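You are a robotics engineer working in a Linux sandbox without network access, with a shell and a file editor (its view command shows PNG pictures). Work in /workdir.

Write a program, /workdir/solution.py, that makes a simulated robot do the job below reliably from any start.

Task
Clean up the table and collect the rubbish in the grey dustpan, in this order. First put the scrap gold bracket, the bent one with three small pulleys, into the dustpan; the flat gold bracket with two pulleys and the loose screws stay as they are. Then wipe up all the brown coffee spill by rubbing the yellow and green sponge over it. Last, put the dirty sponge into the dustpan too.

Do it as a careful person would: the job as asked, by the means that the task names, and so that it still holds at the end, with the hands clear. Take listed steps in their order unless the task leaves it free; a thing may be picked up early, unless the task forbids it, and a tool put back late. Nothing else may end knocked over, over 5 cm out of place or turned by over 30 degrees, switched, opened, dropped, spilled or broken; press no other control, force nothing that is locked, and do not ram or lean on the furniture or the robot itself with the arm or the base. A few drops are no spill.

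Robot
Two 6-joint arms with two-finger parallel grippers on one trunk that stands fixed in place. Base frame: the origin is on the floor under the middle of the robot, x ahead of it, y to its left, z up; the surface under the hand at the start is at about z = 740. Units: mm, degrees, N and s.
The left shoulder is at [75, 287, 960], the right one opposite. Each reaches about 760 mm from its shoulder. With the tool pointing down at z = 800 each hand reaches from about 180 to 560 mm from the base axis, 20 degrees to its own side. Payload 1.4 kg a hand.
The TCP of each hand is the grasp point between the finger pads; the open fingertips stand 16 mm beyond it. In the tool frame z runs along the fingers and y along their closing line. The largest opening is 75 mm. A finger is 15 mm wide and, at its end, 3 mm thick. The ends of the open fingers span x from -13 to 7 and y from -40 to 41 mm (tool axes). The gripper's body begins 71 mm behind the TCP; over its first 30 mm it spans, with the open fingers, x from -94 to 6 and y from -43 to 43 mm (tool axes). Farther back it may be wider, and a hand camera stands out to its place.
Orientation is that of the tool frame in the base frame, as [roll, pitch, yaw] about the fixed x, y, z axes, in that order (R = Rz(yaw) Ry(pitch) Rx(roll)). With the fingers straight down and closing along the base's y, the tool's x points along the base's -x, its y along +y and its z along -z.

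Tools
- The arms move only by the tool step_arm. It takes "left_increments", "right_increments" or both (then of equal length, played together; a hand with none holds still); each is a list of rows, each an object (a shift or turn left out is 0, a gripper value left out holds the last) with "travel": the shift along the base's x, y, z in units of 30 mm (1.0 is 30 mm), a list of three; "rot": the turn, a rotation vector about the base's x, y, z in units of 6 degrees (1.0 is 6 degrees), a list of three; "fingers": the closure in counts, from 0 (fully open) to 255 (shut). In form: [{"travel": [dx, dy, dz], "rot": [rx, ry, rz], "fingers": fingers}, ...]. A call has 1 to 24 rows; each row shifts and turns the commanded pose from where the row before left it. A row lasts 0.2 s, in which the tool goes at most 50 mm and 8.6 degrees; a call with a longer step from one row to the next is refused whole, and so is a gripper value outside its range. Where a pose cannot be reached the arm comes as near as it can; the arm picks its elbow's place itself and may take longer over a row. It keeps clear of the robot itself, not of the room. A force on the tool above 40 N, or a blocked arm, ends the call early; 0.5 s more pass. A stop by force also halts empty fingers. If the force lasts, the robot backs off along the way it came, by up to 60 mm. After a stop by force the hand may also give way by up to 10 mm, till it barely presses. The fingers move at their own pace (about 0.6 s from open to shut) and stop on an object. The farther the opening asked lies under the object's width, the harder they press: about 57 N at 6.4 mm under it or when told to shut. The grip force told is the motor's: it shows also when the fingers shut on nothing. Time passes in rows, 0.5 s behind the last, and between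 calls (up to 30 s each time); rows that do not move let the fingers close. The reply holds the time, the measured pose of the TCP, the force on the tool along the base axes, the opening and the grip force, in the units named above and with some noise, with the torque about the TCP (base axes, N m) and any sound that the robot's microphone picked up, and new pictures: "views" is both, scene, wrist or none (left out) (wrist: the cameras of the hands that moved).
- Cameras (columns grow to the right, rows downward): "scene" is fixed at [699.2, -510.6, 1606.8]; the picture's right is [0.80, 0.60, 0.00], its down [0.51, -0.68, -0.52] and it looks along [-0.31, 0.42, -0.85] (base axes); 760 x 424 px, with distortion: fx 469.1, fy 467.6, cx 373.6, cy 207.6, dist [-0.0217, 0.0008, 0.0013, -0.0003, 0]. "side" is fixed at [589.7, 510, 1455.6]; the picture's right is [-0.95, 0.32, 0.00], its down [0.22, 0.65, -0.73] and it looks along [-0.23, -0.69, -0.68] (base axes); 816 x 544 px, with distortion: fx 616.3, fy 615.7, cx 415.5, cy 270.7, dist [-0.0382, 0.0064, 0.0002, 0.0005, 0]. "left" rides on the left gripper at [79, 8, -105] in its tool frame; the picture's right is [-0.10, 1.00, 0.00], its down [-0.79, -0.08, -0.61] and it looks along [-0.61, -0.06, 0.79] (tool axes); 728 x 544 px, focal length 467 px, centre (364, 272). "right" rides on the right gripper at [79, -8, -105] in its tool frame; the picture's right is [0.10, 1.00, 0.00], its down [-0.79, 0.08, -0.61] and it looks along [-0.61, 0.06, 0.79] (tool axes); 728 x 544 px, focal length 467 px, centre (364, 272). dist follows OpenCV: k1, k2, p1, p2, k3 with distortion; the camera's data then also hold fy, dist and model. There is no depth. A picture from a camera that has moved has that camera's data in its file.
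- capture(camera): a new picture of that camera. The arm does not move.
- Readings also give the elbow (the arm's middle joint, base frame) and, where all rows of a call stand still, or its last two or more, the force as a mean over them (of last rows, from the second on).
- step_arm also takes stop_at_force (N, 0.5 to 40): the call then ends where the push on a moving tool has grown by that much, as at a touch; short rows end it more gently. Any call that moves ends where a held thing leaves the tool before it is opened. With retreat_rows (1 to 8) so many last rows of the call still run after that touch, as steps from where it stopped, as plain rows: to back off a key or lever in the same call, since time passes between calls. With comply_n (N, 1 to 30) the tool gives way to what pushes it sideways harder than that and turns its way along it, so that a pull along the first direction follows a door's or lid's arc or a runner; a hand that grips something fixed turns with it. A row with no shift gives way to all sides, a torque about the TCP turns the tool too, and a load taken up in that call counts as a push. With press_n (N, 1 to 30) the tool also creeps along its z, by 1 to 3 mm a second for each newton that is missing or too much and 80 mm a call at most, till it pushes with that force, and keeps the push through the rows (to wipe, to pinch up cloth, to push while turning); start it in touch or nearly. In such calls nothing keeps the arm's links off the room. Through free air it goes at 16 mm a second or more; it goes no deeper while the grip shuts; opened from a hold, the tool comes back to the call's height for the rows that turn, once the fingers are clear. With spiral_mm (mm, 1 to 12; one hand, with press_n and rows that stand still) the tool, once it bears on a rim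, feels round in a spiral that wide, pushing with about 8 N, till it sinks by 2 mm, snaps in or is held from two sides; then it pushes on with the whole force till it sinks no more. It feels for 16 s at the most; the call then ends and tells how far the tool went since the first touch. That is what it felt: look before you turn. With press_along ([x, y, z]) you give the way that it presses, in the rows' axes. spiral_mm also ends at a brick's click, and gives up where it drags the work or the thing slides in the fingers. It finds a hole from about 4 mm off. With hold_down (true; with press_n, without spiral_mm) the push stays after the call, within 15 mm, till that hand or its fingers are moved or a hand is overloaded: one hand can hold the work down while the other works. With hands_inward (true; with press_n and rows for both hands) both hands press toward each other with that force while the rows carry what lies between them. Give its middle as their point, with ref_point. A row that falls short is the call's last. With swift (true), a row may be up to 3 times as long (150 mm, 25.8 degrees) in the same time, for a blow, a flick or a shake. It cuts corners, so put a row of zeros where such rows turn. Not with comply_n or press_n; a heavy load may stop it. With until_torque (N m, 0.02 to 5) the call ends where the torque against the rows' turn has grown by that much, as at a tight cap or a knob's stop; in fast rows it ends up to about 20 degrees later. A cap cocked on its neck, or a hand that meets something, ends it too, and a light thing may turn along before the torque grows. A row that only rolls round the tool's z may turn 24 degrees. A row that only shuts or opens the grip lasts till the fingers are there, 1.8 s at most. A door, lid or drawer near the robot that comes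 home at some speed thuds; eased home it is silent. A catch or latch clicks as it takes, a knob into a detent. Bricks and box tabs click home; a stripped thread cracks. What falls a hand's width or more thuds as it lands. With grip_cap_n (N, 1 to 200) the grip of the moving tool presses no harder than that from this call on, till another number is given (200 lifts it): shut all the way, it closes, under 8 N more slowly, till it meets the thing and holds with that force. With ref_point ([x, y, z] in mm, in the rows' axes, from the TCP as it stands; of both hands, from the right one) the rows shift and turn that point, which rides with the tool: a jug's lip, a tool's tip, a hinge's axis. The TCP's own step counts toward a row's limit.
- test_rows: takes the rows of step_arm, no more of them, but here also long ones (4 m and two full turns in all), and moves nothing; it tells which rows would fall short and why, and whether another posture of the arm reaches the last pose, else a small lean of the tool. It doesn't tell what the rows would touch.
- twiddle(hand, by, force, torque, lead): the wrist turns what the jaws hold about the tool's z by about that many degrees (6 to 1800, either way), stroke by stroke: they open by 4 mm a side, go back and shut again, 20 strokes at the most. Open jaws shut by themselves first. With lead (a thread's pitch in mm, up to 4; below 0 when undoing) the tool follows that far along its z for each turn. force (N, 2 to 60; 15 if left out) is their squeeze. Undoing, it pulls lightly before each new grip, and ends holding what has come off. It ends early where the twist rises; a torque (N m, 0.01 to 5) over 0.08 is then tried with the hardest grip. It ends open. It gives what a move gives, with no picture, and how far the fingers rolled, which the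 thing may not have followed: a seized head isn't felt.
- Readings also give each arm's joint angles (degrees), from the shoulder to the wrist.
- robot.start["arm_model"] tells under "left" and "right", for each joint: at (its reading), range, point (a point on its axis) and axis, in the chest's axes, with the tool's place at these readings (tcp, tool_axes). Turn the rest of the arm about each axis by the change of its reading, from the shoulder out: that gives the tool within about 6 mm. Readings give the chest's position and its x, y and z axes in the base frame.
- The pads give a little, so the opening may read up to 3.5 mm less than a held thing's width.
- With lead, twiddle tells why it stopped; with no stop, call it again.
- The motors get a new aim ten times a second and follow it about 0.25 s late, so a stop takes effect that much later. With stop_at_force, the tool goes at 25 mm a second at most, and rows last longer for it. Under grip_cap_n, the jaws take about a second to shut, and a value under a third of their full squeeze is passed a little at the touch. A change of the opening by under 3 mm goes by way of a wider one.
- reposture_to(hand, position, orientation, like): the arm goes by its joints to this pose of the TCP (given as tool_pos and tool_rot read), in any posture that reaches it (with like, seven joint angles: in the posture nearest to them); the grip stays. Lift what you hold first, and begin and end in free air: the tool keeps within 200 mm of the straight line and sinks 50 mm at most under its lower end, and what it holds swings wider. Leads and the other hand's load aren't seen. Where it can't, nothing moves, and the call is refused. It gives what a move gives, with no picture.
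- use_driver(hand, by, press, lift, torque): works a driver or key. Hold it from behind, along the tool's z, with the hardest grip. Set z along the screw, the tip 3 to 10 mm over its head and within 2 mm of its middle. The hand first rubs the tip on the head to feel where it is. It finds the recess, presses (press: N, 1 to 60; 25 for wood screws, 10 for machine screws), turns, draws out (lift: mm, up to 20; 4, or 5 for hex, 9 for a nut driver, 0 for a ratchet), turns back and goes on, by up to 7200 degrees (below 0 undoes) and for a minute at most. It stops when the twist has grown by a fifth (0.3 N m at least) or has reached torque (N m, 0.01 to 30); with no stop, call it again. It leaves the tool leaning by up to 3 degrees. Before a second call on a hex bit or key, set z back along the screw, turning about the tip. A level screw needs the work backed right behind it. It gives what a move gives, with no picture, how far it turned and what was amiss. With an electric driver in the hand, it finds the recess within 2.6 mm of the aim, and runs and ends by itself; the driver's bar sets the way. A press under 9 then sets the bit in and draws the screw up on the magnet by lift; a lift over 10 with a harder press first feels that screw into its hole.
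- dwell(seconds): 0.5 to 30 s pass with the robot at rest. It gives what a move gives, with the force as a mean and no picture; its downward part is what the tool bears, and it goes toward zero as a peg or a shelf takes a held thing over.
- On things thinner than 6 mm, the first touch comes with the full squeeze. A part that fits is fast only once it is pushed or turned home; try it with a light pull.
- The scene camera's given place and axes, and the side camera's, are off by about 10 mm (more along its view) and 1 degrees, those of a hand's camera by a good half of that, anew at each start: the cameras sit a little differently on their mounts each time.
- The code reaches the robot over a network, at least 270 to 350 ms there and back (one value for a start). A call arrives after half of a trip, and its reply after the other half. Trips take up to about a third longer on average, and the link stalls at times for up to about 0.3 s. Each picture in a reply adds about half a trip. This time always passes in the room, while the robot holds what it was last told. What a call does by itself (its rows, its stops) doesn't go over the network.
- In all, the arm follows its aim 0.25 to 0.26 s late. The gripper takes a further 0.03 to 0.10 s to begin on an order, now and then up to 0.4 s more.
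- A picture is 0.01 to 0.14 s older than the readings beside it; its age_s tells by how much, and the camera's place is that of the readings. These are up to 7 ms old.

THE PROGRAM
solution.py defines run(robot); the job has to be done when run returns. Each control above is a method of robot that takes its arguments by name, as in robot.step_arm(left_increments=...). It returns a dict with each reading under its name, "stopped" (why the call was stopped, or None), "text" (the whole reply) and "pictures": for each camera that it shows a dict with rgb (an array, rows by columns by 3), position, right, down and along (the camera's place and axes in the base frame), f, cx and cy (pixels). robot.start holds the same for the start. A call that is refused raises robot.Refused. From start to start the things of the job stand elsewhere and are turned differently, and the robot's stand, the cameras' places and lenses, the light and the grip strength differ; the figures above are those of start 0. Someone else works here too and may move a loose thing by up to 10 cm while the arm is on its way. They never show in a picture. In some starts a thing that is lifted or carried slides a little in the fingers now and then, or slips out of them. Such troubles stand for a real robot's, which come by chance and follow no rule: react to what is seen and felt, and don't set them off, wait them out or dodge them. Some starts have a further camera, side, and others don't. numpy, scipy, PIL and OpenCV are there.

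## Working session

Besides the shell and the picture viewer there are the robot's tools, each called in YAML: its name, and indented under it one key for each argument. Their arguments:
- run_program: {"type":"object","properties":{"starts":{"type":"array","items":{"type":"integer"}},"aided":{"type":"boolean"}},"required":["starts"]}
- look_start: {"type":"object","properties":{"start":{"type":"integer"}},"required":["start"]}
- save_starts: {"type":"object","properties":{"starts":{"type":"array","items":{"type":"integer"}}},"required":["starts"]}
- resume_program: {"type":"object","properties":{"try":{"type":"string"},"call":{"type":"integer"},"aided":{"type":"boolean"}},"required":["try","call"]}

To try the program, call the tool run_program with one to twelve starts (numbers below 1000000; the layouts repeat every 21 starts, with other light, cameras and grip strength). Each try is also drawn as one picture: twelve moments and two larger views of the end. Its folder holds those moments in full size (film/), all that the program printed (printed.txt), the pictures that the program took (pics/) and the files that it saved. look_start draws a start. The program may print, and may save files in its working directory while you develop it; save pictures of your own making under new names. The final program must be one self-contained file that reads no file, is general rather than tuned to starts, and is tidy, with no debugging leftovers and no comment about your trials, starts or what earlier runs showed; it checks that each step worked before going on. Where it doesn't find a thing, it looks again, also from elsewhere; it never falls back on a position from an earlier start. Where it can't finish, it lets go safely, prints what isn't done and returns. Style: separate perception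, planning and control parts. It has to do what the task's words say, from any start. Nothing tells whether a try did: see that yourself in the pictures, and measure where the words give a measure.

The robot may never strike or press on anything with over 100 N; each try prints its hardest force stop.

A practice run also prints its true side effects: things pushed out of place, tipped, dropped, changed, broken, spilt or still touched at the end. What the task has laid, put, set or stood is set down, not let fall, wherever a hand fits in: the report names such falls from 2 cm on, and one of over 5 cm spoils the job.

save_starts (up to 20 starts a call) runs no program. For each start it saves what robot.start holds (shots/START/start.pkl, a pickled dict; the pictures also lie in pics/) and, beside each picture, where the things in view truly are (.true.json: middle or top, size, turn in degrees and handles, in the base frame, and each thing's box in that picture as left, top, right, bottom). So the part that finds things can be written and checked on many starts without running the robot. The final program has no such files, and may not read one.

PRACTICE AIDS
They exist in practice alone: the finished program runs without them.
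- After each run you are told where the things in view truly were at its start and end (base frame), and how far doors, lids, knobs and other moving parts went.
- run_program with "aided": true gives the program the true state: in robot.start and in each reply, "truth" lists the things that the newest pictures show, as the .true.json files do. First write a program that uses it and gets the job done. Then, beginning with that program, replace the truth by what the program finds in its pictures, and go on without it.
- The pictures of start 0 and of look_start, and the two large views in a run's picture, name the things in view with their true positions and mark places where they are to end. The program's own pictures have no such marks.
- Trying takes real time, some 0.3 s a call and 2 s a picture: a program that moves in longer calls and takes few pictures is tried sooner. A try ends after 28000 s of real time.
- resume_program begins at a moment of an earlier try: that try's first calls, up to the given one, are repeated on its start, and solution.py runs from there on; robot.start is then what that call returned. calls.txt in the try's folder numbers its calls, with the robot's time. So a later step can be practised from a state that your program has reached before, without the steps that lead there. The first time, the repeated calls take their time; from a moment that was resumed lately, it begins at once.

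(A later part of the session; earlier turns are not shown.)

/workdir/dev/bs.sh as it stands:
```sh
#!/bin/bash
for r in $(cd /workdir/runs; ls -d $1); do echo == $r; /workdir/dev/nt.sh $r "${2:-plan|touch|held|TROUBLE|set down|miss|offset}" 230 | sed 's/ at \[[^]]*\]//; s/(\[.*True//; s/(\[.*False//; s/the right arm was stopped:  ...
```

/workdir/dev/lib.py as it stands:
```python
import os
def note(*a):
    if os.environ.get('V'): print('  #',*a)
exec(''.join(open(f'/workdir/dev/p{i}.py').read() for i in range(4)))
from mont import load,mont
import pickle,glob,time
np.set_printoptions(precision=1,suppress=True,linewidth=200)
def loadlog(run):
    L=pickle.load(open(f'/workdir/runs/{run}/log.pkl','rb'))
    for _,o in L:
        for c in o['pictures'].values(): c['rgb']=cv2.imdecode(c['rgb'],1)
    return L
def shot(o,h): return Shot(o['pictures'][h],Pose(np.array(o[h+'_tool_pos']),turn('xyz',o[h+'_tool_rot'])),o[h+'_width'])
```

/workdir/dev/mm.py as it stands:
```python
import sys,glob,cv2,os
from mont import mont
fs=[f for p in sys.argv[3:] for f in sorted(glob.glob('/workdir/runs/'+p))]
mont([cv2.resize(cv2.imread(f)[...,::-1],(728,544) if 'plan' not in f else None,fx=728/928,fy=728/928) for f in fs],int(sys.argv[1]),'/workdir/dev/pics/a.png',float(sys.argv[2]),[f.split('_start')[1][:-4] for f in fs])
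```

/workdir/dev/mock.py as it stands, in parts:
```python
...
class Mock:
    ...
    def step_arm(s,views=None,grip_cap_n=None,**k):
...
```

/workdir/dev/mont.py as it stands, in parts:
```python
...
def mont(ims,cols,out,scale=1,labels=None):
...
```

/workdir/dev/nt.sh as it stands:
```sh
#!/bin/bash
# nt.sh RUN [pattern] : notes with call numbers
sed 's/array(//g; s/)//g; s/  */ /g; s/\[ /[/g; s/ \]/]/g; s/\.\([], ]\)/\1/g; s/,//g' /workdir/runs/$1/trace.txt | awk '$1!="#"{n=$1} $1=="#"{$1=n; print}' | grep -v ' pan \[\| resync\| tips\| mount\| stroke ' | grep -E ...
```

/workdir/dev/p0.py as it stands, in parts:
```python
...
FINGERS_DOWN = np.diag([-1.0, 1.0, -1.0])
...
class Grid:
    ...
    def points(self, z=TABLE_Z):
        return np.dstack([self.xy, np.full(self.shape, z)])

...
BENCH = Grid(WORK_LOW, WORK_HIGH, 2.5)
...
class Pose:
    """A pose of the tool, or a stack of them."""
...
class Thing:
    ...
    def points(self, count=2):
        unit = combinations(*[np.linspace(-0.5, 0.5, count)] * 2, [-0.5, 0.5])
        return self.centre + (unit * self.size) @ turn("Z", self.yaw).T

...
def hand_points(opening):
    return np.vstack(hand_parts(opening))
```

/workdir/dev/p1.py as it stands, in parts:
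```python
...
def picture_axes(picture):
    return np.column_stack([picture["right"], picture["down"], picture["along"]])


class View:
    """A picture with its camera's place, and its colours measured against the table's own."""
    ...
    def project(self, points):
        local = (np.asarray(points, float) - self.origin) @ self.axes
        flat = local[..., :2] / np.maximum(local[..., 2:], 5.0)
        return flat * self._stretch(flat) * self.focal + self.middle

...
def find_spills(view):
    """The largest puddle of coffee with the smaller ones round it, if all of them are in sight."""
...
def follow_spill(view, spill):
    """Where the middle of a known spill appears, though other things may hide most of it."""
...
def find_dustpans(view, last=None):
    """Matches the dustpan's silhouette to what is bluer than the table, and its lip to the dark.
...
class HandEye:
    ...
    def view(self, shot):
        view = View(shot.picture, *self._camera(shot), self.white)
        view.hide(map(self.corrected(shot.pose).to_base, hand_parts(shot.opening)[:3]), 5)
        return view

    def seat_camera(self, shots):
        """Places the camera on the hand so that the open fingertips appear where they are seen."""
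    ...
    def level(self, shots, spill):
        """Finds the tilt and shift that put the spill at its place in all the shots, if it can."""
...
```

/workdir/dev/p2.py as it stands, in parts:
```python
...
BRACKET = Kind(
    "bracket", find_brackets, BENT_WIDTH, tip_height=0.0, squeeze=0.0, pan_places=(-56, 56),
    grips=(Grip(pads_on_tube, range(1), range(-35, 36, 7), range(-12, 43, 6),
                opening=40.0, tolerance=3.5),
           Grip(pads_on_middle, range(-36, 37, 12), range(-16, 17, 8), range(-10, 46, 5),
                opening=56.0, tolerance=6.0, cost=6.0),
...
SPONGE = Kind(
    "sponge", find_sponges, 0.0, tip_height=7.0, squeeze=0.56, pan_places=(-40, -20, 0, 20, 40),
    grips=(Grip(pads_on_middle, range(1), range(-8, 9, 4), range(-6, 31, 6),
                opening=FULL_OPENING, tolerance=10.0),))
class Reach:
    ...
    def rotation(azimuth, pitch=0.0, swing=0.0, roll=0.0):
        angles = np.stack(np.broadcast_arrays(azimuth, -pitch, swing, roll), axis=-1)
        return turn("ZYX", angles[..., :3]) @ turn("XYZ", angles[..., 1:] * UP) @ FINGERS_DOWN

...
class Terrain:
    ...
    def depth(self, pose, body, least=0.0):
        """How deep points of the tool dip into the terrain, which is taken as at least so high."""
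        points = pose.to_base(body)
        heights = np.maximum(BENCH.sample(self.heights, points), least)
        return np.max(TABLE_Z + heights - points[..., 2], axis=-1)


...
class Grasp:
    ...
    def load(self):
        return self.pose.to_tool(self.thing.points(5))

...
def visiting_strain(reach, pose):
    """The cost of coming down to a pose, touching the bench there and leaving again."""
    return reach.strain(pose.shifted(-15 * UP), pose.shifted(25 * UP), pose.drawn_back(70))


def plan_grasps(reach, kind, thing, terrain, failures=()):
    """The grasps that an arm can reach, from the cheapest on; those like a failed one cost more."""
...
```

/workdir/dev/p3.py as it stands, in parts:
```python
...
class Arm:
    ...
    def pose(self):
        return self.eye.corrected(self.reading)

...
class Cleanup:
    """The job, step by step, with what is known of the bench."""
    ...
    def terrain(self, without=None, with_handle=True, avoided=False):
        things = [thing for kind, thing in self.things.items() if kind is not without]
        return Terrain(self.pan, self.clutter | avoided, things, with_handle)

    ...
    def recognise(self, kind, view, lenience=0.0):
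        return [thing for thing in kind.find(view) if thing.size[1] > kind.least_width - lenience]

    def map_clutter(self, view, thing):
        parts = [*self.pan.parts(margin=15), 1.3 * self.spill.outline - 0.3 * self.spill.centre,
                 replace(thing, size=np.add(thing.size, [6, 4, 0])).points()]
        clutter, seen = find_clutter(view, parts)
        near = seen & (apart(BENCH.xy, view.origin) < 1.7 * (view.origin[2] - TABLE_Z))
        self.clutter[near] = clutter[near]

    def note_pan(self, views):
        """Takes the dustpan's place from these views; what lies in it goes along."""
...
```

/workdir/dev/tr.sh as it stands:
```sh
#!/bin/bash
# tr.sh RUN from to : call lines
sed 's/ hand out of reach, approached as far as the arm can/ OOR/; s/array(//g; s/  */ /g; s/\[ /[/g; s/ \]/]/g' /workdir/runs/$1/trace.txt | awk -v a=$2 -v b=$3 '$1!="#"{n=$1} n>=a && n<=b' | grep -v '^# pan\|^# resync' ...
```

```bash
cd /workdir/dev; ./tr.sh 025_start67 30 60 220; ls /workdir/*/025_start67
```

```text
30 r t 58.5 n 9 p [624.4 -233.5 830.6] e [-2.1 -0.8 -6.] [-0.5 0.4 0.2] f [5.9 -0.1 0.2] w 55.8 0.1 sl 84 
31 r t 60.1 n 3 p [637.9 -216.4 816.8] e [-3.3 -2.1 2.3] [0.2 -0. 0.4] f [-6.7 -0.4 1.3] w 55.8 0.0 sl 74 
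32 r t 61.1 n 1 p [638.3 -216. 816.9] e [-2.9 -1.7 2.4] [0.2 -0.1 0.2] f [-6.2 -0.8 1.8] w 55.8 0.1 sl 74 
# check bracket servo ([684.9, -164. , 746.7]), 78, [59.5, 34.1, 27.]), True)
# offset [-6.1 4.5 -6.7] -0.12
33 r t 63.0 n 3 p [643.3 -211.8 807.7] e [2.8 -3.9 8.3] [0.2 -0.9 0.3] f [-4.7 -1.2 1.9] w 55.8 0.1 sl 77 
34 r t 64.4 n 3 p [642.9 -201.5 792.7] e [2.3 -2.4 8.3] [0.3 -1.1 0.3] f [6.5 -0.6 1.4] w 55.8 0.1 sl 78 
35 r t 65.7 n 2 p [642.1 -196.2 776.] e [-3. -3.8 2.3] [0.1 0. 0.1] f [-6.6 -1.1 1.4] w 55.8 0.0 sl 74 
36 r t 66.9 n 2 p [656.3 -187.6 773.4] e [1.4 -4.1 5.8] [0.2 -0.9 0.] f [-12.3 -2. 2.1] w 55.8 0.0 sl 64 
37 r t 68.0 n 1 p [654.7 -182.8 765.6] e [-1.1 -3.5 4.] [0.1 -0.3 0.] f [-8.9 -2. 3.5] w 55.8 0.0 sl 63 
38 r t 69.2 n 2 p [660.7 -180.7 764.5] e [1.5 -5.6 8.9] [0.3 -0.7 -0.2] f [-11.6 -1.4 3.2] w 55.8 0.1 sl 59 
39 r t 70.3 n 1 p [665.3 -179.6 764.4] e [3.5 -7.8 14.9] [0.3 -0.9 -0.4] f [-9.1 -1.8 5.4] w 55.8 0.1 sl 56 
40 r t 71.4 n 1 p [665.5 -179.4 765.1] e [3.7 -7.6 7.7] [0.3 -1. -0.5] f [-1.8 -2.1 1.9] w 55.8 0.0 sl 56 
# touch 3.83 -6.66
41 r t 72.5 n 1 p [665.5 -179.4 764.9] e [3.7 -7.6 7.5] [0.3 -1. -0.5] f [-1.4 -1.7 2.6] w 55.8 0.2 sl 56 
# check bracket servo ([684.9, -165.4, 752.]), 78, [59.5, 34.1, 27.]), True)
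# offset [-0.2 -2.1 -1.3] -0.09
# miss [6.7 0.6 0.]
42 r t 75.3 n 8 p [627. -219.5 821.5] e [2. -1.7 -6.7] [-0.2 0.4 -0.4] f [6.8 0.2 -1.1] w 55.8 0.0 sl 88 
43 r t 76.5 n 2 p [633. -216.4 814.4] e [-1.6 -4.5 4.] [-0.1 -0.1 -0.] f [-4.5 0.5 1.5] w 55.8 0.1 sl 81 
44 r t 77.6 n 1 p [633. -216.3 814.5] e [-1.6 -4.4 4.1] [-0.1 -0.1 -0.] f [-4.7 -0.7 1.3] w 55.8 0.1 sl 81 
# check bracket servo ([684.8, -165. , 751.]), 78, [59.5, 34.1, 27.]), True)
# offset [0.3 1.5 -2.4] 0.28
45 r t 79.4 n 3 p [637.3 -204.4 799.] e [-1.8 -2.4 3.7] [0.1 -0.1 0.2] f [-3.9 -0.5 1.3] w 55.8 0.1 sl 79 
46 r t 81.1 n 3 p [644.8 -196.6 786.4] e [-1.5 -3.3 3.9] [0.1 -0.2 0.2] f [0.1 -0.3 -0.5] w 55.8 0.0 sl 72 
47 r t 82.6 n 2 p [649.7 -189.2 777.9] e [-1.7 -3. 3.9] [0.1 -0.1 0.2] f [-5.8 -0.8 2.] w 55.8 0.3 sl 67 
48 r t 83.9 n 2 p [654.3 -185.3 771.7] e [-1. -3.8 3.8] [0.1 -0.3 0.2] f [-6.3 -0.6 1.] w 55.8 0.2 sl 64 
49 r t 85.2 n 2 p [658.8 -178.2 766.6] e [-0. -2.4 4.7] [0.1 -0.4 0.2] f [-7.6 -1.5 1.4] w 55.8 0.2 sl 60 
50 r t 86.5 n 2 p [663.6 -175.7 764.7] e [0.9 -4.8 8.8] [0.2 -0.6 -0.] f [-6.2 -2.4 2.5] w 55.8 0.0 sl 56 
51 r t 87.5 n 1 p [669.2 -173.9 764.3] e [3.8 -6.3 14.5] [0.3 -1. -0.3] f [-10.3 -2.3 5.] w 55.8 0.1 sl 53 
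52 r t 88.6 n 1 p [669.4 -174. 765.2] e [4. -6.4 8.6] [0.3 -1.1 -0.3] f [-3.4 -1.9 1.] w 55.8 0.0 sl 53 
# touch 3.62 -6.5
53 r t 89.8 n 1 p [669.4 -174. 765.1] e [4. -6.4 8.5] [0.3 -1.1 -0.3] f [-2.9 -1.9 2.4] w 55.8 0.0 sl 53 
# check bracket servo ([684.9, -165.9, 752.3]), 78, [59.5, 34.1, 27.]), True)
# offset [-0.2 -1.8 -1.] 0.11
# miss [0.2 3.1 0.]
54 r t 92.5 n 12 p [670.7 -169.9 764.1] e [5.3 -2.3 16.2] [0.2 -1.4 -0.1] f [1.7 -0.4 -0.8] w 23.7 0.1 sl 52 stopped in row 1: the simulation cannot go on; the commanded pose is now the measured one stopped in row 1: the
calls.txt
d001_bracket_examine.jpg
d002_plan.jpg
d003_bracket_servo.jpg
d004_bracket_servo.jpg
d005_bracket_servo.jpg
d006_bracket_servo.jpg
film
film.png
pics
printed.txt
solution.py
trace.txt
```

```bash
cd /workdir/dev; python mm.py 2 1.0 '025_start67/d001*' '025_start67/d002*' '025_start67/d004*' '025_start67/d006*'; ./nt.sh 025_start67 'plan' 250;  ./nt.sh 021_start4 'plan' 250 | head -1; ./nt.sh 021_start25 'plan' 250 | head -1; ./nt.sh 020_start46 'plan' 250 | head -1; ls /workdir/runs/025_start67/film /workdir/runs/025_start67/pics | tr '\n' ' '
```

```text
27 plan right bracket open 56.0 cost 41.11 at [685.7 -172.8 764.2] posture [5.9 37.3 31.3 56.3] zxy [66.3 -16 -45] thing yaw 78.3 slack 31.09
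27 plan right bracket open 56.0 cost 40.2 at [670.5 -174.8 760.4] posture [6.9 37.7 27.7 42.3] zxy [55.5 -8 -45] thing yaw 79.49 slack 26.5
27 plan right bracket open 56.0 cost 40.99 at [674.4 -167.2 760.4] posture [7.5 37.7 27.7 42.3] zxy [56.2 -8 -45] thing yaw 80.16 slack 21.16
/workdir/runs/025_start67/film: 00_0s.png 01_6s.png 02_18s.png 03_24s.png 04_39s.png 05_45s.png 06_53s.png 07_55s.png 08_67s.png 09_72s.png 10_83s.png 11_89s.png  /workdir/runs/025_start67/pics: 000_left.json 000_left.png 000_right.json 000_right.png 000_scene.json 000_scene.png 000_side.json 000_side.png 001_side.json 001_side.png 002_side.json 002_side.png 006_left.json 006_left.png 008_left.json 008_left.png 011_left.json 011_left.png 014_left.json 014_left.png 018_right.json 018_right.png 021_right.json 021_right.png 023_right.json 023_right.png 026_right.json 026_right.png 029_side.json 029_side.png 030_scene.json 030_scene.png 031_side.json 031_side.png 034_right.json 034_right.png 035_side.json 035_side.png 036_scene.json 036_scene.png 039_right.json 039_right.png 050_right.json 050_right.png 054_right.json 054_right.png 066_right.json 066_right.png sed: can't read /workdir/runs/020_start46/trace.txt: No such file or directory
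```

View /workdir/dev/pics/a.png

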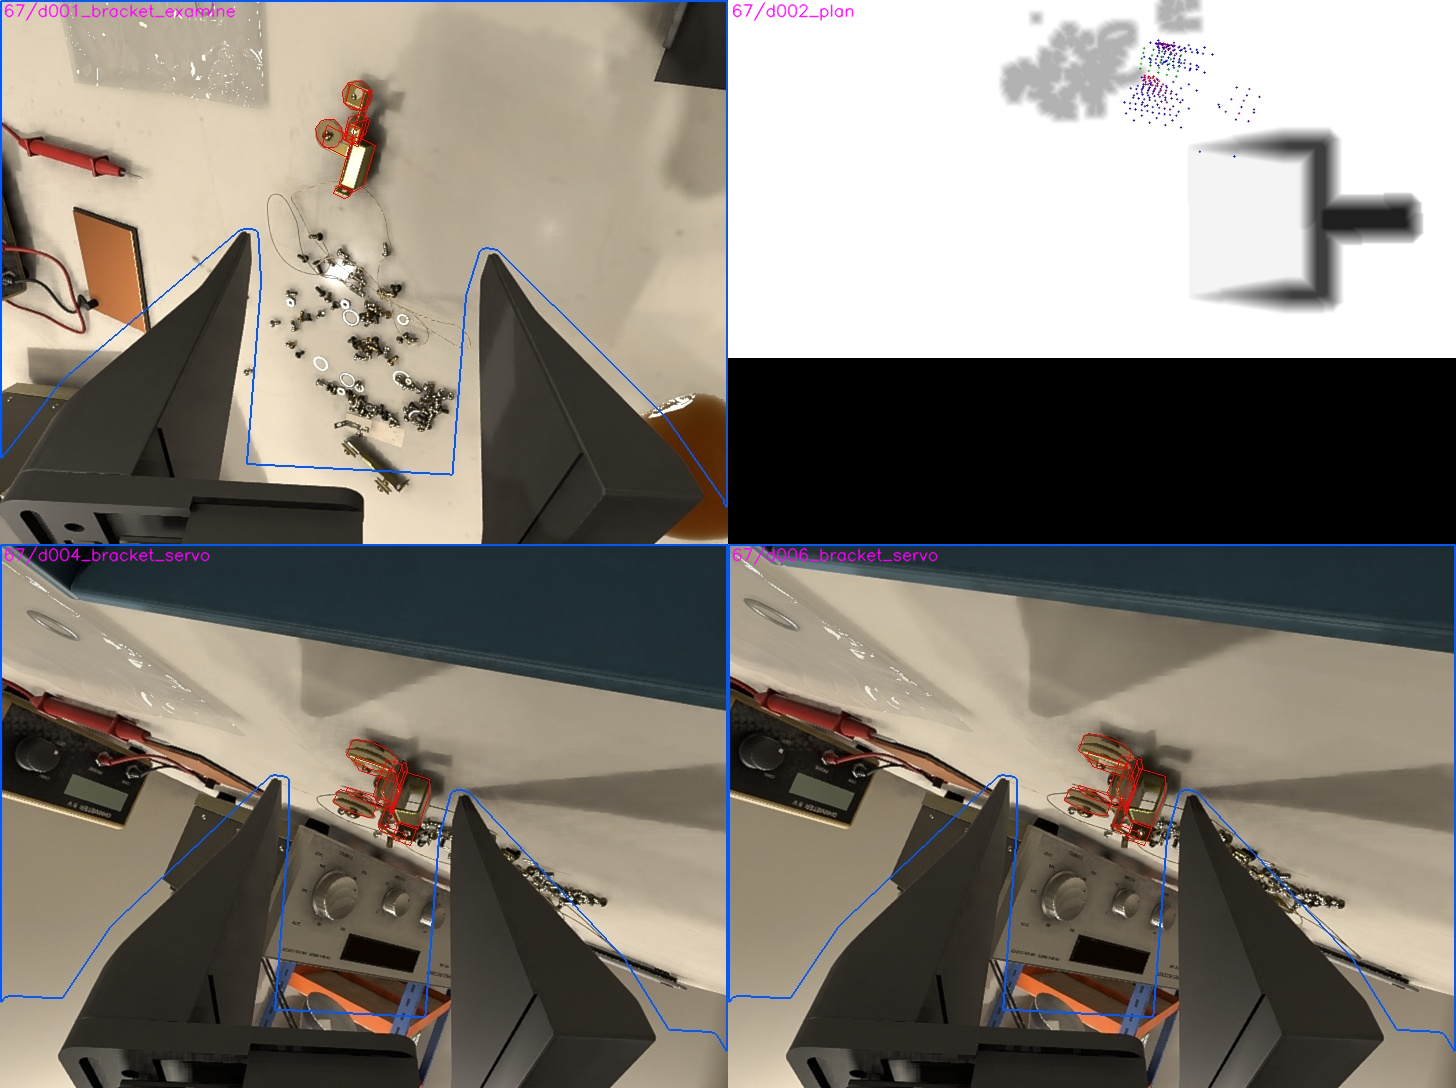

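```bash
cd /workdir/dev; tail -4 /workdir/runs/025_start67/calls.txt | cut -c1-600; cat /workdir/runs/025_start67/printed.txt | head; python - <<'E'
import json
for t in json.load(open('/workdir/shots/4/pics/000_scene.true.json')): print(t if not isinstance(t,dict) else {k:v for k,v in t.items() if k!='box'})
E
```

```text
50 87.5 s step_arm
51 88.6 s step_arm
52 89.8 s step_arm
53 92.5 s step_arm
time_s
things
```

```bash
cd /workdir/dev; python - <<'E'
import json
for t in json.load(open('/workdir/shots/4/pics/000_scene.true.json'))['things']: print({k:v for k,v in t.items() if k not in('box','corners')})
E
grep -l -i cord /workdir/runs/*/printed.txt | head; ls /workdir/runs | tr '\n' ' '
```

```text
{'name': 'three pulley bracket', 'centre': [671.0, -167.0, 753.0], 'size': [56.0, 27.0, 27.0], 'yaw': 95.0, 'tilt': 0, 'foot_top_z': [740.0, 767.0]}
{'name': 'dustpan', 'centre': [425.0, -386.0, 772.0], 'size': [343.0, 245.0, 64.0], 'yaw': 91.0, 'tilt': 0, 'foot_top_z': [740.0, 804.0], 'handles': [[426.0, -505.0, 789.0]]}
{'name': 'sponge', 'centre': [406.0, 97.0, 756.0], 'top_z': 772.0}
{'name': 'sorting tray', 'centre': [628.0, -385.0, 750.0], 'size': [220.0, 90.0, 20.0], 'yaw': -90.0, 'tilt': 0, 'foot_top_z': [740.0, 760.0]}
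{'name': 'dial cord pulley', 'centre': [620.0, 72.0, 749.0], 'moves': 'turns', 'axis': [0.32, 0.56, 0.76], 'pivot': [620.0, 70.0, 748.0], 'now': -0.0, 'shut_open': [0.0, 360.0]}
{'name': 'two pulley bracket', 'centre': [630.0, 60.0, 746.0], 'size': [34.0, 56.0, 14.0], 'yaw': -90.0, 'tilt': 1, 'foot_top_z': [739.0, 754.0]}
{'name': 'snapped dial cord', 'centre': [647.0, -96.0, 751.0], 'top_z': 768.0}
{'name': 'dial cord pulley', 'centre': [671.0, -189.0, 744.0], 'moves': 'turns', 'axis': [-0.01, 0.0, -1.0], 'pivot': [671.0, -189.0, 746.0], 'now': 0.0, 'shut_open': [0.0, 360.0]}
{'name': 'dial cord pulley', 'centre': [680.0, -169.0, 756.0], 'moves': 'turns', 'axis': [0.01, 0.0, 1.0], 'pivot': [680.0, -169.0, 754.0], 'now': -0.0, 'shut_open': [0.0, 360.0]}
/workdir/runs/003_start0/printed.txt
003_start0 004_start0 004_start21 005_start18 005_start8 006_start21 007_start0 007_start21 008_start10 008_start11 008_start17 008_start2 009_start0 009_start2 009_start3 009_start7 010_start0 011_start0 011_start18 011_start7 012_start0 012_start18 012_start3 012_start8 012_start9 013_start1 013_start12 013_start13 013_start14 013_start19 013_start2 013_start20 013_start4 013_start5 013_start6 014_start43 014_start44 014_start46 014_start47 014_start48 014_start49 015_start43 015_start44 015_start46 015_start47 016_start0 016_start18 016_start46 016_start8 017_start0 017_start18 017_start44 017_start46 018_start18 018_start19 018_start20 018_start46 018_start8 019_start8 020_start46 021_start1 021_start25 021_start29 021_start4 022_start52 022_start53 022_start54 022_start55 022_start56 022_start57 023_start57 023_start58 023_start59 023_start60 023_start61 023_start62 024_start57 024_start59 024_start61 025_start59 025_start63 025_start64 025_start65 025_start66 025_start67 025_start68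 
```

```bash
cd /workdir/dev; cat > ../solution.py <<'E'
import numpy as np
def run(robot):
    for w in np.arange(56,0,-5):
        r=robot.step_arm(right_increments=[{"travel":[0,0,-0.69/30],"fingers":int(round(255*(1-w/75)))}],grip_cap_n=25,views="both")
        print(w,r['right_tool_pos'],r['right_width'],r['right_grip_force'],r['right_ft_force'],r['stopped'],[(t['name'][:7],t['centre'],t.get('yaw'),t.get('tilt'),t.get('top_z')) for t in r.get('truth',[]) if t['name'] in('snapped dial cord','three pulley bracket')])
    r=robot.step_arm(right_increments=[{"travel":[0,0,0.5]}]*5,views="both")
    print(r['right_width'],[(t['name'][:7],t['centre'],t.get('yaw'),t.get('tilt'),t.get('top_z')) for t in r.get('truth',[]) if t['name'] in('snapped dial cord','three pulley bracket')])
E
```

```text
(no output)
```

resume_program:
  try: "025_start67"
  call: 52
  aided: true

```text
start 67: the program ran to its end; ended at 111 s after 13 calls; force stops 0; side effects: pulley bracket corner is still touched; dust sponge was laid on the spill, not wiped over it; picture: runs/026_start67/film.png
truly, at the start (base frame, mm): three pulley bracket middle [671.0, -167.0, 753.0], turned 95.0 degrees; dustpan middle [425.0, -386.0, 772.0], turned 91.0 degrees; sponge middle [406.0, 97.0, 756.0]; dial cord pulley middle [620.0, 72.0, 749.0], turned to -0.0 degrees (shut 0.0, open 360.0); two pulley bracket middle [630.0, 60.0, 746.0], turned -90.0 degrees; dial pointer carriage middle [638.0, 29.0, 747.0], turned -86.0 degrees; snapped dial cord middle [647.0, -96.0, 751.0]; dial cord pulley middle [649.0, 51.0, 749.0], turned to -0.0 degrees (shut 0.0, open 360.0)
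truly, at the end (base frame, mm): three pulley bracket middle [664.0, -185.0, 801.0], turned 81.0 degrees; dustpan middle [425.0, -386.0, 772.0], turned 91.0 degrees; sponge middle [406.0, 97.0, 756.0]; dial cord pulley middle [671.0, -188.0, 806.0], turned to 2398.7 degrees (shut 0.0, open 360.0); dial cord pulley middle [663.0, -191.0, 795.0], turned to -1.4 degrees (shut 0.0, open 360.0); dial cord pulley middle [661.0, -207.0, 794.0], turned to -0.3 degrees (shut 0.0, open 360.0); snapped dial cord middle [673.0, -113.0, 750.0]; 6 mm pan head screw middle [680.0, -123.0, 742.0], turned 87.0 degrees; 8 mm pan head screw middle [692.0, -104.0, 742.0], turned -72.0 degrees; 6 mm pan head screw middle [672.0, -98.0, 742.0], turned 72.0 degrees; 6 mm pan head screw middle [668.0, -93.0, 742.0], turned 88.0 degrees; 5 mm pan head screw middle [660.0, -89.0, 742.0], turned 15.0 degrees; 6 mm pan head screw middle [681.0, -90.0, 742.0], turned 58.0 degrees; 5 mm pan head screw middle [664.0, -87.0, 743.0], turned 69.0 degrees; 5 mm pan head screw middle [636.0, -87.0, 742.0], turned -81.0 degrees; 5 mm pan head screw middle [659.0, -82.0, 742.0], turned -27.0 degrees
truly, parts that move: dial cord pulley turns from 0 (shut) to 360 (open) degrees: -0 at the start, -0 to -0 on the way, -0 at the end; dial cord pulley turns from 0 (shut) to 360 (open) degrees: -0 at the start, -0 to -0 on the way, -0 at the end; dial cord pulley turns from 0 (shut) to 360 (open) degrees: -0 at the start, -0 to -0 on the way, -0 at the end; dial cord pulley turns from 0 (shut) to 360 (open) degrees: 0 at the start, 0 to 0 on the way, 0 at the end; receiver volume knob turns from 0 (shut) to 270 (open) degrees: 0 at the start, 0 to 0 on the way, 0 at the end; receiver band knob turns from 0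 (shut) to 120 (open) degrees: 0 at the start, 0 to 0 on the way, 0 at the end; receiver tuning knob turns from 0 (shut) to 270 (open) degrees: 0 at the start, 0 to 0 on the way, 0 at the end; parts scale tare button slides from 0 (shut) to 2 (open) mm: -0 at the start, -0 to -0 on the way, -0 at the end
56 [669.5, -173.7, 765.1] 55.8 0.1 [-2.9, -1.0, 1.8] None [('three p', [671.0, -167.0, 753.0], 95.0, 0, None), ('snapped', [700.0, -98.0, 748.0], None, None, 754.0), ('snapped', [647.0, -96.0, 751.0], None, None, 768.0)]
51 [668.7, -172.8, 763.8] 50.6 0.0 [-10.5, -1.5, 4.1] None [('three p', [671.0, -167.0, 753.0], 95.0, 0, None), ('snapped', [647.0, -96.0, 751.0], None, None, 768.0), ('snapped', [700.0, -98.0, 748.0], None, None, 754.0)]
46 [669.1, -171.9, 764.2] 45.9 0.1 [-2.1, -0.9, 1.5] None [('three p', [671.0, -167.0, 753.0], 95.0, 0, None), ('snapped', [647.0, -96.0, 751.0], None, None, 768.0), ('snapped', [700.0, -98.0, 748.0], None, None, 754.0)]
41 [668.9, -170.3, 763.5] 40.9 0.0 [-1.6, -0.5, 1.4] None [('three p', [671.0, -167.0, 753.0], 95.0, 0, None), ('snapped', [647.0, -96.0, 751.0], None, None, 768.0), ('snapped', [700.0, -98.0, 748.0], None, None, 754.0)]
36 [668.2, -170.4, 761.8] 35.8 0.1 [-1.6, -0.3, 2.4] None [('three p', [672.0, -168.0, 753.0], 94.0, 0, None), ('snapped', [647.0, -96.0, 751.0], None, None, 768.0), ('snapped', [700.0, -98.0, 748.0], None, None, 754.0)]
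31 [669.9, -169.9, 762.9] 31.1 1.5 [0.0, -0.1, 1.7] None [('three p', [674.0, -168.0, 754.0], 86.0, 2, None), ('snapped', [652.0, -98.0, 750.0], None, None, 765.0), ('snapped', [702.0, -97.0, 748.0], None, None, 754.0)]
26 [668.5, -170.1, 760.1] 26.1 0.0 [-11.6, -1.0, 3.8] None [('three p', [667.0, -179.0, 753.0], 45.0, 0, None), ('snapped', [669.0, -115.0, 755.0], None, None, 773.0)]
21 [668.7, -170.0, 759.5] 19.1 0.0 [-7.7, 0.1, 2.7] None [('three p', [668.0, -181.0, 753.0], 56.0, 0, None), ('snapped', [670.0, -110.0, 752.0], None, None, 769.0)]
16 [670.9, -170.3, 759.9] 15.9 0.1 [-4.4, -0.6, 3.1] None [('three p', [671.0, -183.0, 753.0], 64.0, 1, None), ('snapped', [670.0, -110.0, 752.0], None, None, 768.0), ('snapped', [723.0, -90.0, 752.0], None, None, 759.0)]
11 [671.0, -170.4, 760.0] 11.0 0.9 [-2.7, -0.6, 1.9] None [('three p', [677.0, -185.0, 755.0], 84.0, 9, None), ('snapped', [670.0, -110.0, 752.0], None, None, 768.0)]
6 [671.1, -169.5, 760.4] 8.3 35.2 [-6.2, -0.2, 3.9] None [('three p', [676.0, -184.0, 756.0], 81.0, 16, None), ('snapped', [670.0, -110.0, 752.0], None, None, 767.0)]
1 [671.2, -169.2, 760.5] 8.3 36.1 [-1.7, -0.3, 3.7] None [('three p', [676.0, -183.0, 756.0], 81.0, 16, None), ('snapped', [670.0, -110.0, 751.0], None, None, 767.0)]
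8.3 [('three p', [664.0, -185.0, 801.0], 81.0, 14, None), ('snapped', [674.0, -114.0, 750.0], None, None, 762.0)]
```

```bash
cd /workdir/dev; cat > rp.py <<'E'
from lib import *
class R: pass
def rebuild(run):
    """state after the survey, from a log; returns job, remaining log"""
    import builtins
    L=loadlog(run); r=R(); r.start=L[0][1]; job=Cleanup(r)
    def fv(o,name):
        p=o['pictures'][name]; return View(p,job.camera_shifts[name]+p['position'],picture_axes(p))
    fixed=[(i,n) for i,(k,o) in enumerate(L) if i for n in o['pictures'] if n in('side','scene')]
    job.pan=next(p for i,n in fixed for p in find_dustpans(fv(L[i][1],n)))
    job.spill=next(p for i,n in fixed for p in find_spills(fv(L[i][1],n)))
    last=0
    for arm in job.arms:
        idx=[i for i,(k,o) in enumerate(L) if i and arm.side in o['pictures']][:4]; last=max(last,idx[-1])
        sh=[shot(L[i][1],arm.side) for i in idx]; arm.eye.seat_camera(sh); arm.eye.level(sh,job.spill)
    views=[]
    for i,n in [(i,n) for i,n in fixed if i>last][:len(job.camera_shifts)]:
        v=fv(L[i][1],n); c=follow_spill(v,job.spill)
        if c is not None: job.camera_shifts[n]+=job.spill.centre-c; v.origin+=job.spill.centre-c
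        views.append(v)
    job.note_pan(views)
    return job,L[last+1:]
import lib
lib.check=lambda *a,**k:None
def zxy(p): return Rotation.from_matrix(p.rotation @ FINGERS_DOWN).as_euler('ZXY', degrees=True)
def bracket_case(run):
    job,L=rebuild(run); arm=job.arms[1]
    o=next(o for k,o in L if 'right' in o['pictures']); v=arm.eye.view(shot(o,'right'))
    th=job.recognise(BRACKET,v)[0]; job.map_clutter(v,th); v.rgb=o['pictures']['right']['rgb']
    return job,arm,th,v
E
cat > g1.py <<'E'
from rp import *
import sys
for run in sys.argv[1:]:
    job,arm,th,v=bracket_case(run); T=job.terrain(without=BRACKET)
    print(run,th.centre,th.yaw,arm.eye.shift,arm.eye.tilt)
    gs=plan_grasps(arm.reach,BRACKET,th,T)
    for grip in BRACKET.grips[:2]:
        for g in [g for g in gs if g.grip==grip][:5]:
            P=Pose(g.pose.position[None],g.pose.rotation[None])
            print('  ',grip.opening,'cost %.1f'%g.cost,zxy(g.pose),'terr %.1f'%T.depth(g.pose,hand_points(grip.opening)),'strain %.1f'%visiting_strain(arm.reach,P)[0],'pads %.1f'%grip.place_pads(th,P,grip.opening)[1][0])
E
python g1.py 025_start67 021_start29 021_start4
```

```text
Traceback (most recent call last):
  File "/workdir/dev/g1.py", line 4, in <module>
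    job,arm,th,v=bracket_case(run); T=job.terrain(without=BRACKET)
                 ~~~~~~~~~~~~^^^^^
  File "/workdir/dev/rp.py", line 27, in bracket_case
    job,L=rebuild(run); arm=job.arms[1]
          ~~~~~~~^^^^^
  File "/workdir/dev/rp.py", line 6, in rebuild
    L=loadlog(run); r=R(); r.start=L[0][1]; job=Cleanup(r)
  File "/workdir/dev/lib.py", line 9, in loadlog
    L=pickle.load(open(f'/workdir/runs/{run}/log.pkl','rb'))
                  ~~~~^^^^^^^^^^^^^^^^^^^^^^^^^^^^^^^^^^^^^
FileNotFoundError: [Errno 2] No such file or directory: '/workdir/runs/025_start67/log.pkl'
```

```bash
cd /workdir/dev; python g1.py 021_start4 021_start25 021_start29 019_start8; ls /workdir/runs/020_start46; ./bs.sh '021*' 'plan|held|TROUBLE|miss'
```

```text
021_start4 [ 665.9 -179.7  753.5] 78.43664893142713 [-12.3  -0.5   0. ] [-3.1 -0.3  0.3]
   40.0 cost 41.2 [ 78.4 -28.  -24. ] terr 15.2 strain 0.0 pads 11.7
   40.0 cost 43.1 [ 78.4 -28.  -18. ] terr 16.8 strain 2.6 pads 10.7
   40.0 cost 46.8 [ 78.4 -28.  -30. ] terr 16.4 strain 0.0 pads 14.0
   40.0 cost 47.0 [ 78.4 -21.  -36. ] terr 12.0 strain 3.0 pads 18.2
   40.0 cost 47.6 [ 78.4 -35.  -12. ] terr 18.8 strain 0.0 pads 10.2
   56.0 cost 39.2 [ 54.4  -8.  -45. ] terr 8.7 strain 1.5 pads 3.9
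   56.0 cost 40.1 [ 42.4   0.  -45. ] terr 10.3 strain 2.6 pads 0.0
   56.0 cost 40.2 [ 66.4 -16.  -45. ] terr 0.0 strain 0.0 pads 15.2
   56.0 cost 40.4 [ 66.4 -16.  -40. ] terr 0.3 strain 2.8 pads 15.2
   56.0 cost 42.3 [ 42.4  -8.  -40. ] terr 11.0 strain 2.3 pads 3.9
021_start25 [ 672.3 -162.   753.5] 78.48684102320583 [1.  9.9 0. ] [-2.7 -0.4  0.9]
   40.0 cost 40.9 [ 78.5 -28.  -18. ] terr 16.8 strain 0.4 pads 10.7
   40.0 cost 41.2 [ 78.5 -28.  -24. ] terr 15.2 strain 0.0 pads 11.7
   40.0 cost 46.8 [ 78.5 -28.  -30. ] terr 16.4 strain 0.0 pads 14.0
   40.0 cost 47.3 [ 78.5 -21.  -30. ] terr 16.5 strain 4.1 pads 15.4
   40.0 cost 47.6 [ 78.5 -35.  -12. ] terr 18.8 strain 0.0 pads 10.2
   56.0 cost 37.7 [ 54.5  -8.  -45. ] terr 8.7 strain 0.0 pads 3.9
   56.0 cost 37.7 [ 66.5 -16.  -40. ] terr 0.3 strain 0.2 pads 15.2
   56.0 cost 39.3 [ 42.5   0.  -45. ] terr 12.0 strain 0.1 pads 0.0
   56.0 cost 40.1 [ 42.5  -8.  -40. ] terr 11.0 strain 0.1 pads 3.9
   56.0 cost 40.2 [ 66.5 -16.  -45. ] terr 0.0 strain 0.0 pads 15.2
021_start29 [ 670.4 -110.7  753.5] -61.99640900284592 [-4.3  0.3  0. ] [ 0.   0.6 -1.8]
   40.0 cost 49.4 [-62.  35.  -6.] terr 0.0 strain 16.5 pads 14.5
   40.0 cost 52.0 [-62.  35. -12.] terr 0.0 strain 6.4 pads 27.0
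   40.0 cost 80.6 [-62.  35. -18.] terr 0.0 strain 1.8 pads 59.3
   40.0 cost 254.6 [-62.  35. -24.] terr 0.0 strain 0.3 pads 233.3
   40.0 cost 277.7 [118. -35. -18.] terr 0.0 strain 24.9 pads 233.3
   56.0 cost 46.0 [-26.   8. -45.] terr 0.0 strain 14.0 pads 3.9
   56.0 cost 46.2 [-26.  16. -45.] terr 0.0 strain 0.0 pads 15.2
   56.0 cost 46.7 [-26.  16. -40.] terr 0.0 strain 3.4 pads 15.2
   56.0 cost 49.7 [-38.  16. -45.] terr 0.0 strain 6.5 pads 15.2
   56.0 cost 58.1 [-38.  16. -40.] terr 0.0 strain 17.8 pads 15.2
calls.txt
film
film.png
pics
printed.txt
solution.py
== 021_start1
27 plan right open 40.0 cost 21.12 posture [14.3 27 9.7 97.2] zxy [112.3 -28 -6] slack 29.67|41 miss [4.1 -2.5 0]|54 miss [-0.1 -3.2 0]|58 held 0.25 w 8.7 in hand [12.2 -7.6 7.1] thought [19.7 0 6.1]|58 plan right open 40.0 cost 12.28 posture [9.7 28.1 -10.6 61.1] zxy [66.7 -29.4 -5.6] slack 164.6|60 held 0.25 w 8.7 in hand [12.9 -6.4 2.3] thought [19.7 0 6.1]|
== 021_start25
27 plan right open 56.0 cost 40.99 posture [7.5 37.7 27.7 42.3] zxy [56.2 -8 -45] slack 21.16|40 miss [-4.8 7.7 0]|52 miss [9.5 -3 0]|64 miss [-0.5 -4.2 0]|68 held 0.28 w 10.9 in hand [14.4 -4.6 -2.9] thought [3.9 0 6.6]|68 plan right open 56.0 cost 4.66 posture [8.8 -4.1 -46.6 -83.9] zxy [-76.9 -8.5 -46.1] slack 85.21|71 held 0.26 w 10.9 in hand [12.4 -5.4 -8.9] thought [3.9 0 6.6]|
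== 021_start29
27 plan right open 56.0 cost 50.69 posture [20.5 42.7 -22.3 -44.4] zxy [-26.1 16 -45] slack 30.54|40 miss [-0.9 -5.4 0]|44 held 0.30 w 29.2 in hand [3 -5.3 12.3] thought [8.3 -0 6.6]|44 plan right open 56.0 cost 6.6 posture [-11 37.7 32.4 11.8] zxy [19.3 16.9 -45.7] slack 79.6|46 held 0.35 w 29.2 in hand [2.8 0.5 9.5] thought [8.3 -0 6.6]|
== 021_start4
27 plan right open 56.0 cost 40.2 posture [6.9 37.7 27.7 42.3] zxy [55.5 -8 -45] slack 26.5|41 miss [-4.7 1 0]|45 held 0.26 w 8.4 in hand [12.7 -5.1 -0.3] thought [6.6 -0 4.3]|45 plan right open 56.0 cost 4.7 posture [4.1 35.8 -32 -24] zxy [-34.3 -8.9 -45.9] slack 128.88|47 held 0.26 w 8.4 in hand [12.9 -6.1 -8.5] thought [6.6 -0 4.3]|Traceback (most recent call last):
  File "/workdir/dev/g1.py", line 4, in <module>
    job,arm,th,v=bracket_case(run); T=job.terrain(without=BRACKET)
                 ~~~~~~~~~~~~^^^^^
  File "/workdir/dev/rp.py", line 27, in bracket_case
    job,L=rebuild(run); arm=job.arms[1]
          ~~~~~~~^^^^^
  File "/workdir/dev/rp.py", line 6, in rebuild
    L=loadlog(run); r=R(); r.start=L[0][1]; job=Cleanup(r)
  File "/workdir/dev/lib.py", line 9, in loadlog
    L=pickle.load(open(f'/workdir/runs/{run}/log.pkl','rb'))
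                  ~~~~^^^^^^^^^^^^^^^^^^^^^^^^^^^^^^^^^^^^^
FileNotFoundError: [Errno 2] No such file or directory: '/workdir/runs/019_start8/log.pkl'
```

```bash
cd /workdir/dev; cat > v.py <<'E'
import numpy as np
CAP=6
def tr(r): print(r['right_tool_pos'],r['right_width'],r['right_grip_force'],r['stopped'],[(t['name'][:7],t['centre'],t.get('yaw'),t.get('tilt'),t.get('now')) for t in r.get('truth',[]) if t['name'] in('snapped dial cord','three pulley bracket')])
def run(robot):
    r=robot.step_arm(right_increments=[{"travel":[0,0,-0.69/30],"fingers":int(round(255*(1-w/75)))} for w in np.arange(56,0,-5)],grip_cap_n=CAP,views="both"); tr(r)
    r=robot.step_arm(right_increments=[{"fingers":255},{},{},{}],grip_cap_n=CAP,views="both"); tr(r)
    r=robot.step_arm(right_increments=[{"fingers":255},{},{},{}],grip_cap_n=25,views="both"); tr(r)
    r=robot.step_arm(right_increments=[{"travel":[0,0,0.5]}]*5,views="both"); tr(r)
E
cp v.py ../solution.py
```

```text
(no output)
```

resume_program:
  try: "025_start67"
  call: 52
  aided: true

```text
start 67: the program ran to its end; ended at 101 s after 4 calls; force stops 0; side effects: pulley bracket corner is still touched; dust sponge was laid on the spill, not wiped over it; picture: runs/027_start67/film.png
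truly, at the start (base frame, mm): three pulley bracket middle [671.0, -167.0, 753.0], turned 95.0 degrees; dustpan middle [425.0, -386.0, 772.0], turned 91.0 degrees; sponge middle [406.0, 97.0, 756.0]; dial cord pulley middle [620.0, 72.0, 749.0], turned to -0.0 degrees (shut 0.0, open 360.0); two pulley bracket middle [630.0, 60.0, 746.0], turned -90.0 degrees; dial pointer carriage middle [638.0, 29.0, 747.0], turned -86.0 degrees; snapped dial cord middle [647.0, -96.0, 751.0]; dial cord pulley middle [649.0, 51.0, 749.0], turned to -0.0 degrees (shut 0.0, open 360.0)
truly, at the end (base frame, mm): three pulley bracket middle [667.0, -181.0, 797.0], turned 81.0 degrees; dustpan middle [425.0, -386.0, 772.0], turned 91.0 degrees; sponge middle [406.0, 97.0, 756.0]; dial cord pulley middle [673.0, -185.0, 802.0], turned to 824.9 degrees (shut 0.0, open 360.0); dial cord pulley middle [666.0, -187.0, 791.0], turned to -0.2 degrees (shut 0.0, open 360.0); dial cord pulley middle [663.0, -203.0, 790.0], turned to -0.0 degrees (shut 0.0, open 360.0); snapped dial cord middle [654.0, -102.0, 751.0]; 8 mm pan head screw middle [692.0, -104.0, 742.0], turned -72.0 degrees; 6 mm pan head screw middle [672.0, -98.0, 742.0], turned 72.0 degrees; 6 mm pan head screw middle [668.0, -93.0, 742.0], turned 88.0 degrees; snapped dial cord middle [703.0, -97.0, 748.0]; 5 mm pan head screw middle [660.0, -89.0, 742.0], turned 15.0 degrees; 6 mm pan head screw middle [681.0, -90.0, 742.0], turned 58.0 degrees; 5 mm pan head screw middle [664.0, -84.0, 742.0], turned 73.0 degrees; 5 mm pan head screw middle [635.0, -87.0, 742.0], turned -85.0 degrees; 5 mm pan head screw middle [658.0, -81.0, 742.0], turned -20.0 degrees
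truly, parts that move: dial cord pulley turns from 0 (shut) to 360 (open) degrees: -0 at the start, -0 to -0 on the way, -0 at the end; dial cord pulley turns from 0 (shut) to 360 (open) degrees: -0 at the start, -0 to -0 on the way, -0 at the end; dial cord pulley turns from 0 (shut) to 360 (open) degrees: -0 at the start, -0 to -0 on the way, -0 at the end; dial cord pulley turns from 0 (shut) to 360 (open) degrees: -0 at the start, -0 to -0 on the way, -0 at the end; dial cord pulley turns from 0 (shut) to 360 (open) degrees: 0 at the start, 0 to 0 on the way, 0 at the end; dial cord pulley turns from 0 (shut) to 360 (open) degrees: 824.9 at the start, 824.9 to 824.9 on the way, 824.9 at the end; dial cord pulley turns from 0 (shut) to 360 (open) degrees: -0.2 at the start, -0.2 to -0.2 on the way, -0.2 at the end; dial cord pulley turns from 0 (shut) to 360 (open) degrees: -0 at the start, -0 to -0 on the way, -0 at the end
[674.5, -167.9, 764.2] 8.7 6.7 None [('three p', [682.0, -178.0, 756.0], 81.0, 16, None), ('snapped', [657.0, -99.0, 753.0], None, None, None), ('snapped', [704.0, -97.0, 748.0], None, None, None)]
[674.6, -167.8, 764.2] 8.7 6.2 None [('three p', [683.0, -178.0, 756.0], 81.0, 16, None), ('snapped', [654.0, -102.0, 751.0], None, None, None), ('snapped', [703.0, -97.0, 748.0], None, None, None)]
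[674.6, -167.7, 764.1] 8.3 34.1 None [('three p', [682.0, -178.0, 756.0], 81.0, 17, None), ('snapped', [654.0, -102.0, 751.0], None, None, None), ('snapped', [703.0, -97.0, 748.0], None, None, None)]
[660.0, -170.2, 806.0] 8.2 33.6 None [('three p', [667.0, -181.0, 796.0], 81.0, 14, None), ('snapped', [654.0, -102.0, 751.0], None, None, None), ('snapped', [703.0, -97.0, 748.0], None, None, None)]
```

```bash
cd /workdir/dev; sed 's/CAP=6/CAP=3/' v.py > ../solution.py
```

```text
(no output)
```

resume_program:
  try: "025_start67"
  call: 52
  aided: true

```text
start 67: the program ran to its end; ended at 101 s after 4 calls; force stops 0; side effects: pulley bracket corner is still touched; dust sponge was laid on the spill, not wiped over it; picture: runs/028_start67/film.png
truly, at the start (base frame, mm): three pulley bracket middle [671.0, -167.0, 753.0], turned 95.0 degrees; dustpan middle [425.0, -386.0, 772.0], turned 91.0 degrees; sponge middle [406.0, 97.0, 756.0]; dial cord pulley middle [620.0, 72.0, 749.0], turned to -0.0 degrees (shut 0.0, open 360.0); two pulley bracket middle [630.0, 60.0, 746.0], turned -90.0 degrees; dial pointer carriage middle [638.0, 29.0, 747.0], turned -86.0 degrees; snapped dial cord middle [647.0, -96.0, 751.0]; dial cord pulley middle [649.0, 51.0, 749.0], turned to -0.0 degrees (shut 0.0, open 360.0)
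truly, at the end (base frame, mm): three pulley bracket middle [667.0, -180.0, 795.0], turned 80.0 degrees; dustpan middle [425.0, -386.0, 772.0], turned 91.0 degrees; sponge middle [406.0, 97.0, 756.0]; dial cord pulley middle [674.0, -184.0, 799.0], turned to 600.6 degrees (shut 0.0, open 360.0); dial cord pulley middle [665.0, -187.0, 789.0], turned to -0.8 degrees (shut 0.0, open 360.0); dial cord pulley middle [663.0, -202.0, 788.0], turned to -0.8 degrees (shut 0.0, open 360.0); snapped dial cord middle [669.0, -104.0, 751.0]; 6 mm pan head screw middle [686.0, -109.0, 742.0], turned -35.0 degrees; 8 mm pan head screw middle [692.0, -104.0, 742.0], turned -72.0 degrees; 6 mm pan head screw middle [672.0, -98.0, 742.0], turned 72.0 degrees; 6 mm pan head screw middle [668.0, -92.0, 742.0], turned 87.0 degrees; 5 mm pan head screw middle [660.0, -90.0, 742.0], turned 18.0 degrees; 6 mm pan head screw middle [681.0, -90.0, 742.0], turned 58.0 degrees; 5 mm pan head screw middle [663.0, -86.0, 742.0], turned 77.0 degrees; 5 mm pan head screw middle [657.0, -83.0, 742.0], turned -24.0 degrees; 5 mm pan head screw middle [636.0, -87.0, 742.0], turned -81.0 degrees
truly, parts that move: dial cord pulley turns from 0 (shut) to 360 (open) degrees: -0 at the start, -0 to -0 on the way, -0 at the end; dial cord pulley turns from 0 (shut) to 360 (open) degrees: -0 at the start, -0 to -0 on the way, -0 at the end; dial cord pulley turns from 0 (shut) to 360 (open) degrees: -0 at the start, -0 to -0 on the way, -0 at the end; dial cord pulley turns from 0 (shut) to 360 (open) degrees: -0 at the start, -0 to -0 on the way, -0 at the end; dial cord pulley turns from 0 (shut) to 360 (open) degrees: 0 at the start, 0 to 0 on the way, 0 at the end; dial cord pulley turns from 0 (shut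) to 360 (open) degrees: 601.1 at the start, 601.1 to 601.1 on the way, 601.1 at the end; dial cord pulley turns from 0 (shut) to 360 (open) degrees: -0.4 at the start, -0.4 to -0.4 on the way, -0.4 at the end; dial cord pulley turns from 0 (shut) to 360 (open) degrees: -1.3 at the start, -1.3 to -1.3 on the way, -1.3 at the end
[673.4, -169.3, 763.0] 11.5 4.0 None [('three p', [680.0, -178.0, 754.0], 69.0, 2, None), ('snapped', [670.0, -105.0, 751.0], None, None, None)]
[673.4, -169.3, 763.0] 11.5 3.3 None [('three p', [680.0, -178.0, 754.0], 69.0, 2, None), ('snapped', [670.0, -105.0, 751.0], None, None, None)]
[674.2, -167.3, 764.3] 8.4 26.6 None [('three p', [682.0, -177.0, 756.0], 80.0, 15, None), ('snapped', [670.0, -103.0, 751.0], None, None, None)]
[660.0, -170.1, 805.3] 8.3 27.4 None [('three p', [667.0, -181.0, 794.0], 80.0, 12, None), ('snapped', [669.0, -104.0, 751.0], None, None, None)]
```

```bash
cd /workdir/dev; cat > g2.py <<'E'
from rp import *
job,L=rebuild('025_start66')
ims=[]
for k,o in L:
    for arm in job.arms:
        if arm.side in o['pictures'] and o[arm.side+'_width']>70 and o[arm.side+'_tool_pos'][2]>825 and k<80:
            v=arm.eye.view(shot(o,arm.side))
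            ths=job.recognise(BRACKET,v,5) if k<62 else job.recognise(SPONGE,v)
            print(k,arm.side,len(ths))
            if not ths: continue
            job.map_clutter(v,ths[0])
            im=o['pictures'][arm.side]['rgb'].copy()
            cv2.polylines(im,[np.int32(v.project(job.spill.outline))],True,(0,0,255))
            cv2.polylines(im,[np.int32(v.project(1.3*job.spill.outline-.3*job.spill.centre))],True,(0,200,255))
            for u in np.int32(v.project(BENCH.points()[job.clutter])): cv2.circle(im,tuple(map(int,u)),1,(255,0,0))
            ims.append(im)
mont(ims,2,'pics/a.png',0.9,[str(i) for i in range(len(ims))])
E
python g2.py; ./nt.sh 025_start66 'examine|tilt' 200
```

```text
26 right 1
61 right 1
65 left 1
69 right 1
[506.2 tilt [-3.8 -1.2 1.3] shift [4 21.1 0] [2.2 0.4 -0 -1.7 -1.8 0.2 -0.4 1]
[484.5 tilt [-1.9 0.9 2.4] shift [1.6 14.2 0] [-0 1.6 0.9 -0 0.8 -2.4 -1.6 0.8]
27 bracket examine ([634.2 -167.3 753.5] 189 [56 28.9 27] True
62 bracket examine ([456.2 -325.5 753.5] 110 [55.6 30 27] True
66 sponge examine ([327.9 86.5 756] 81 True
70 sponge examine ([324.9 84.1 756] 82 True
```

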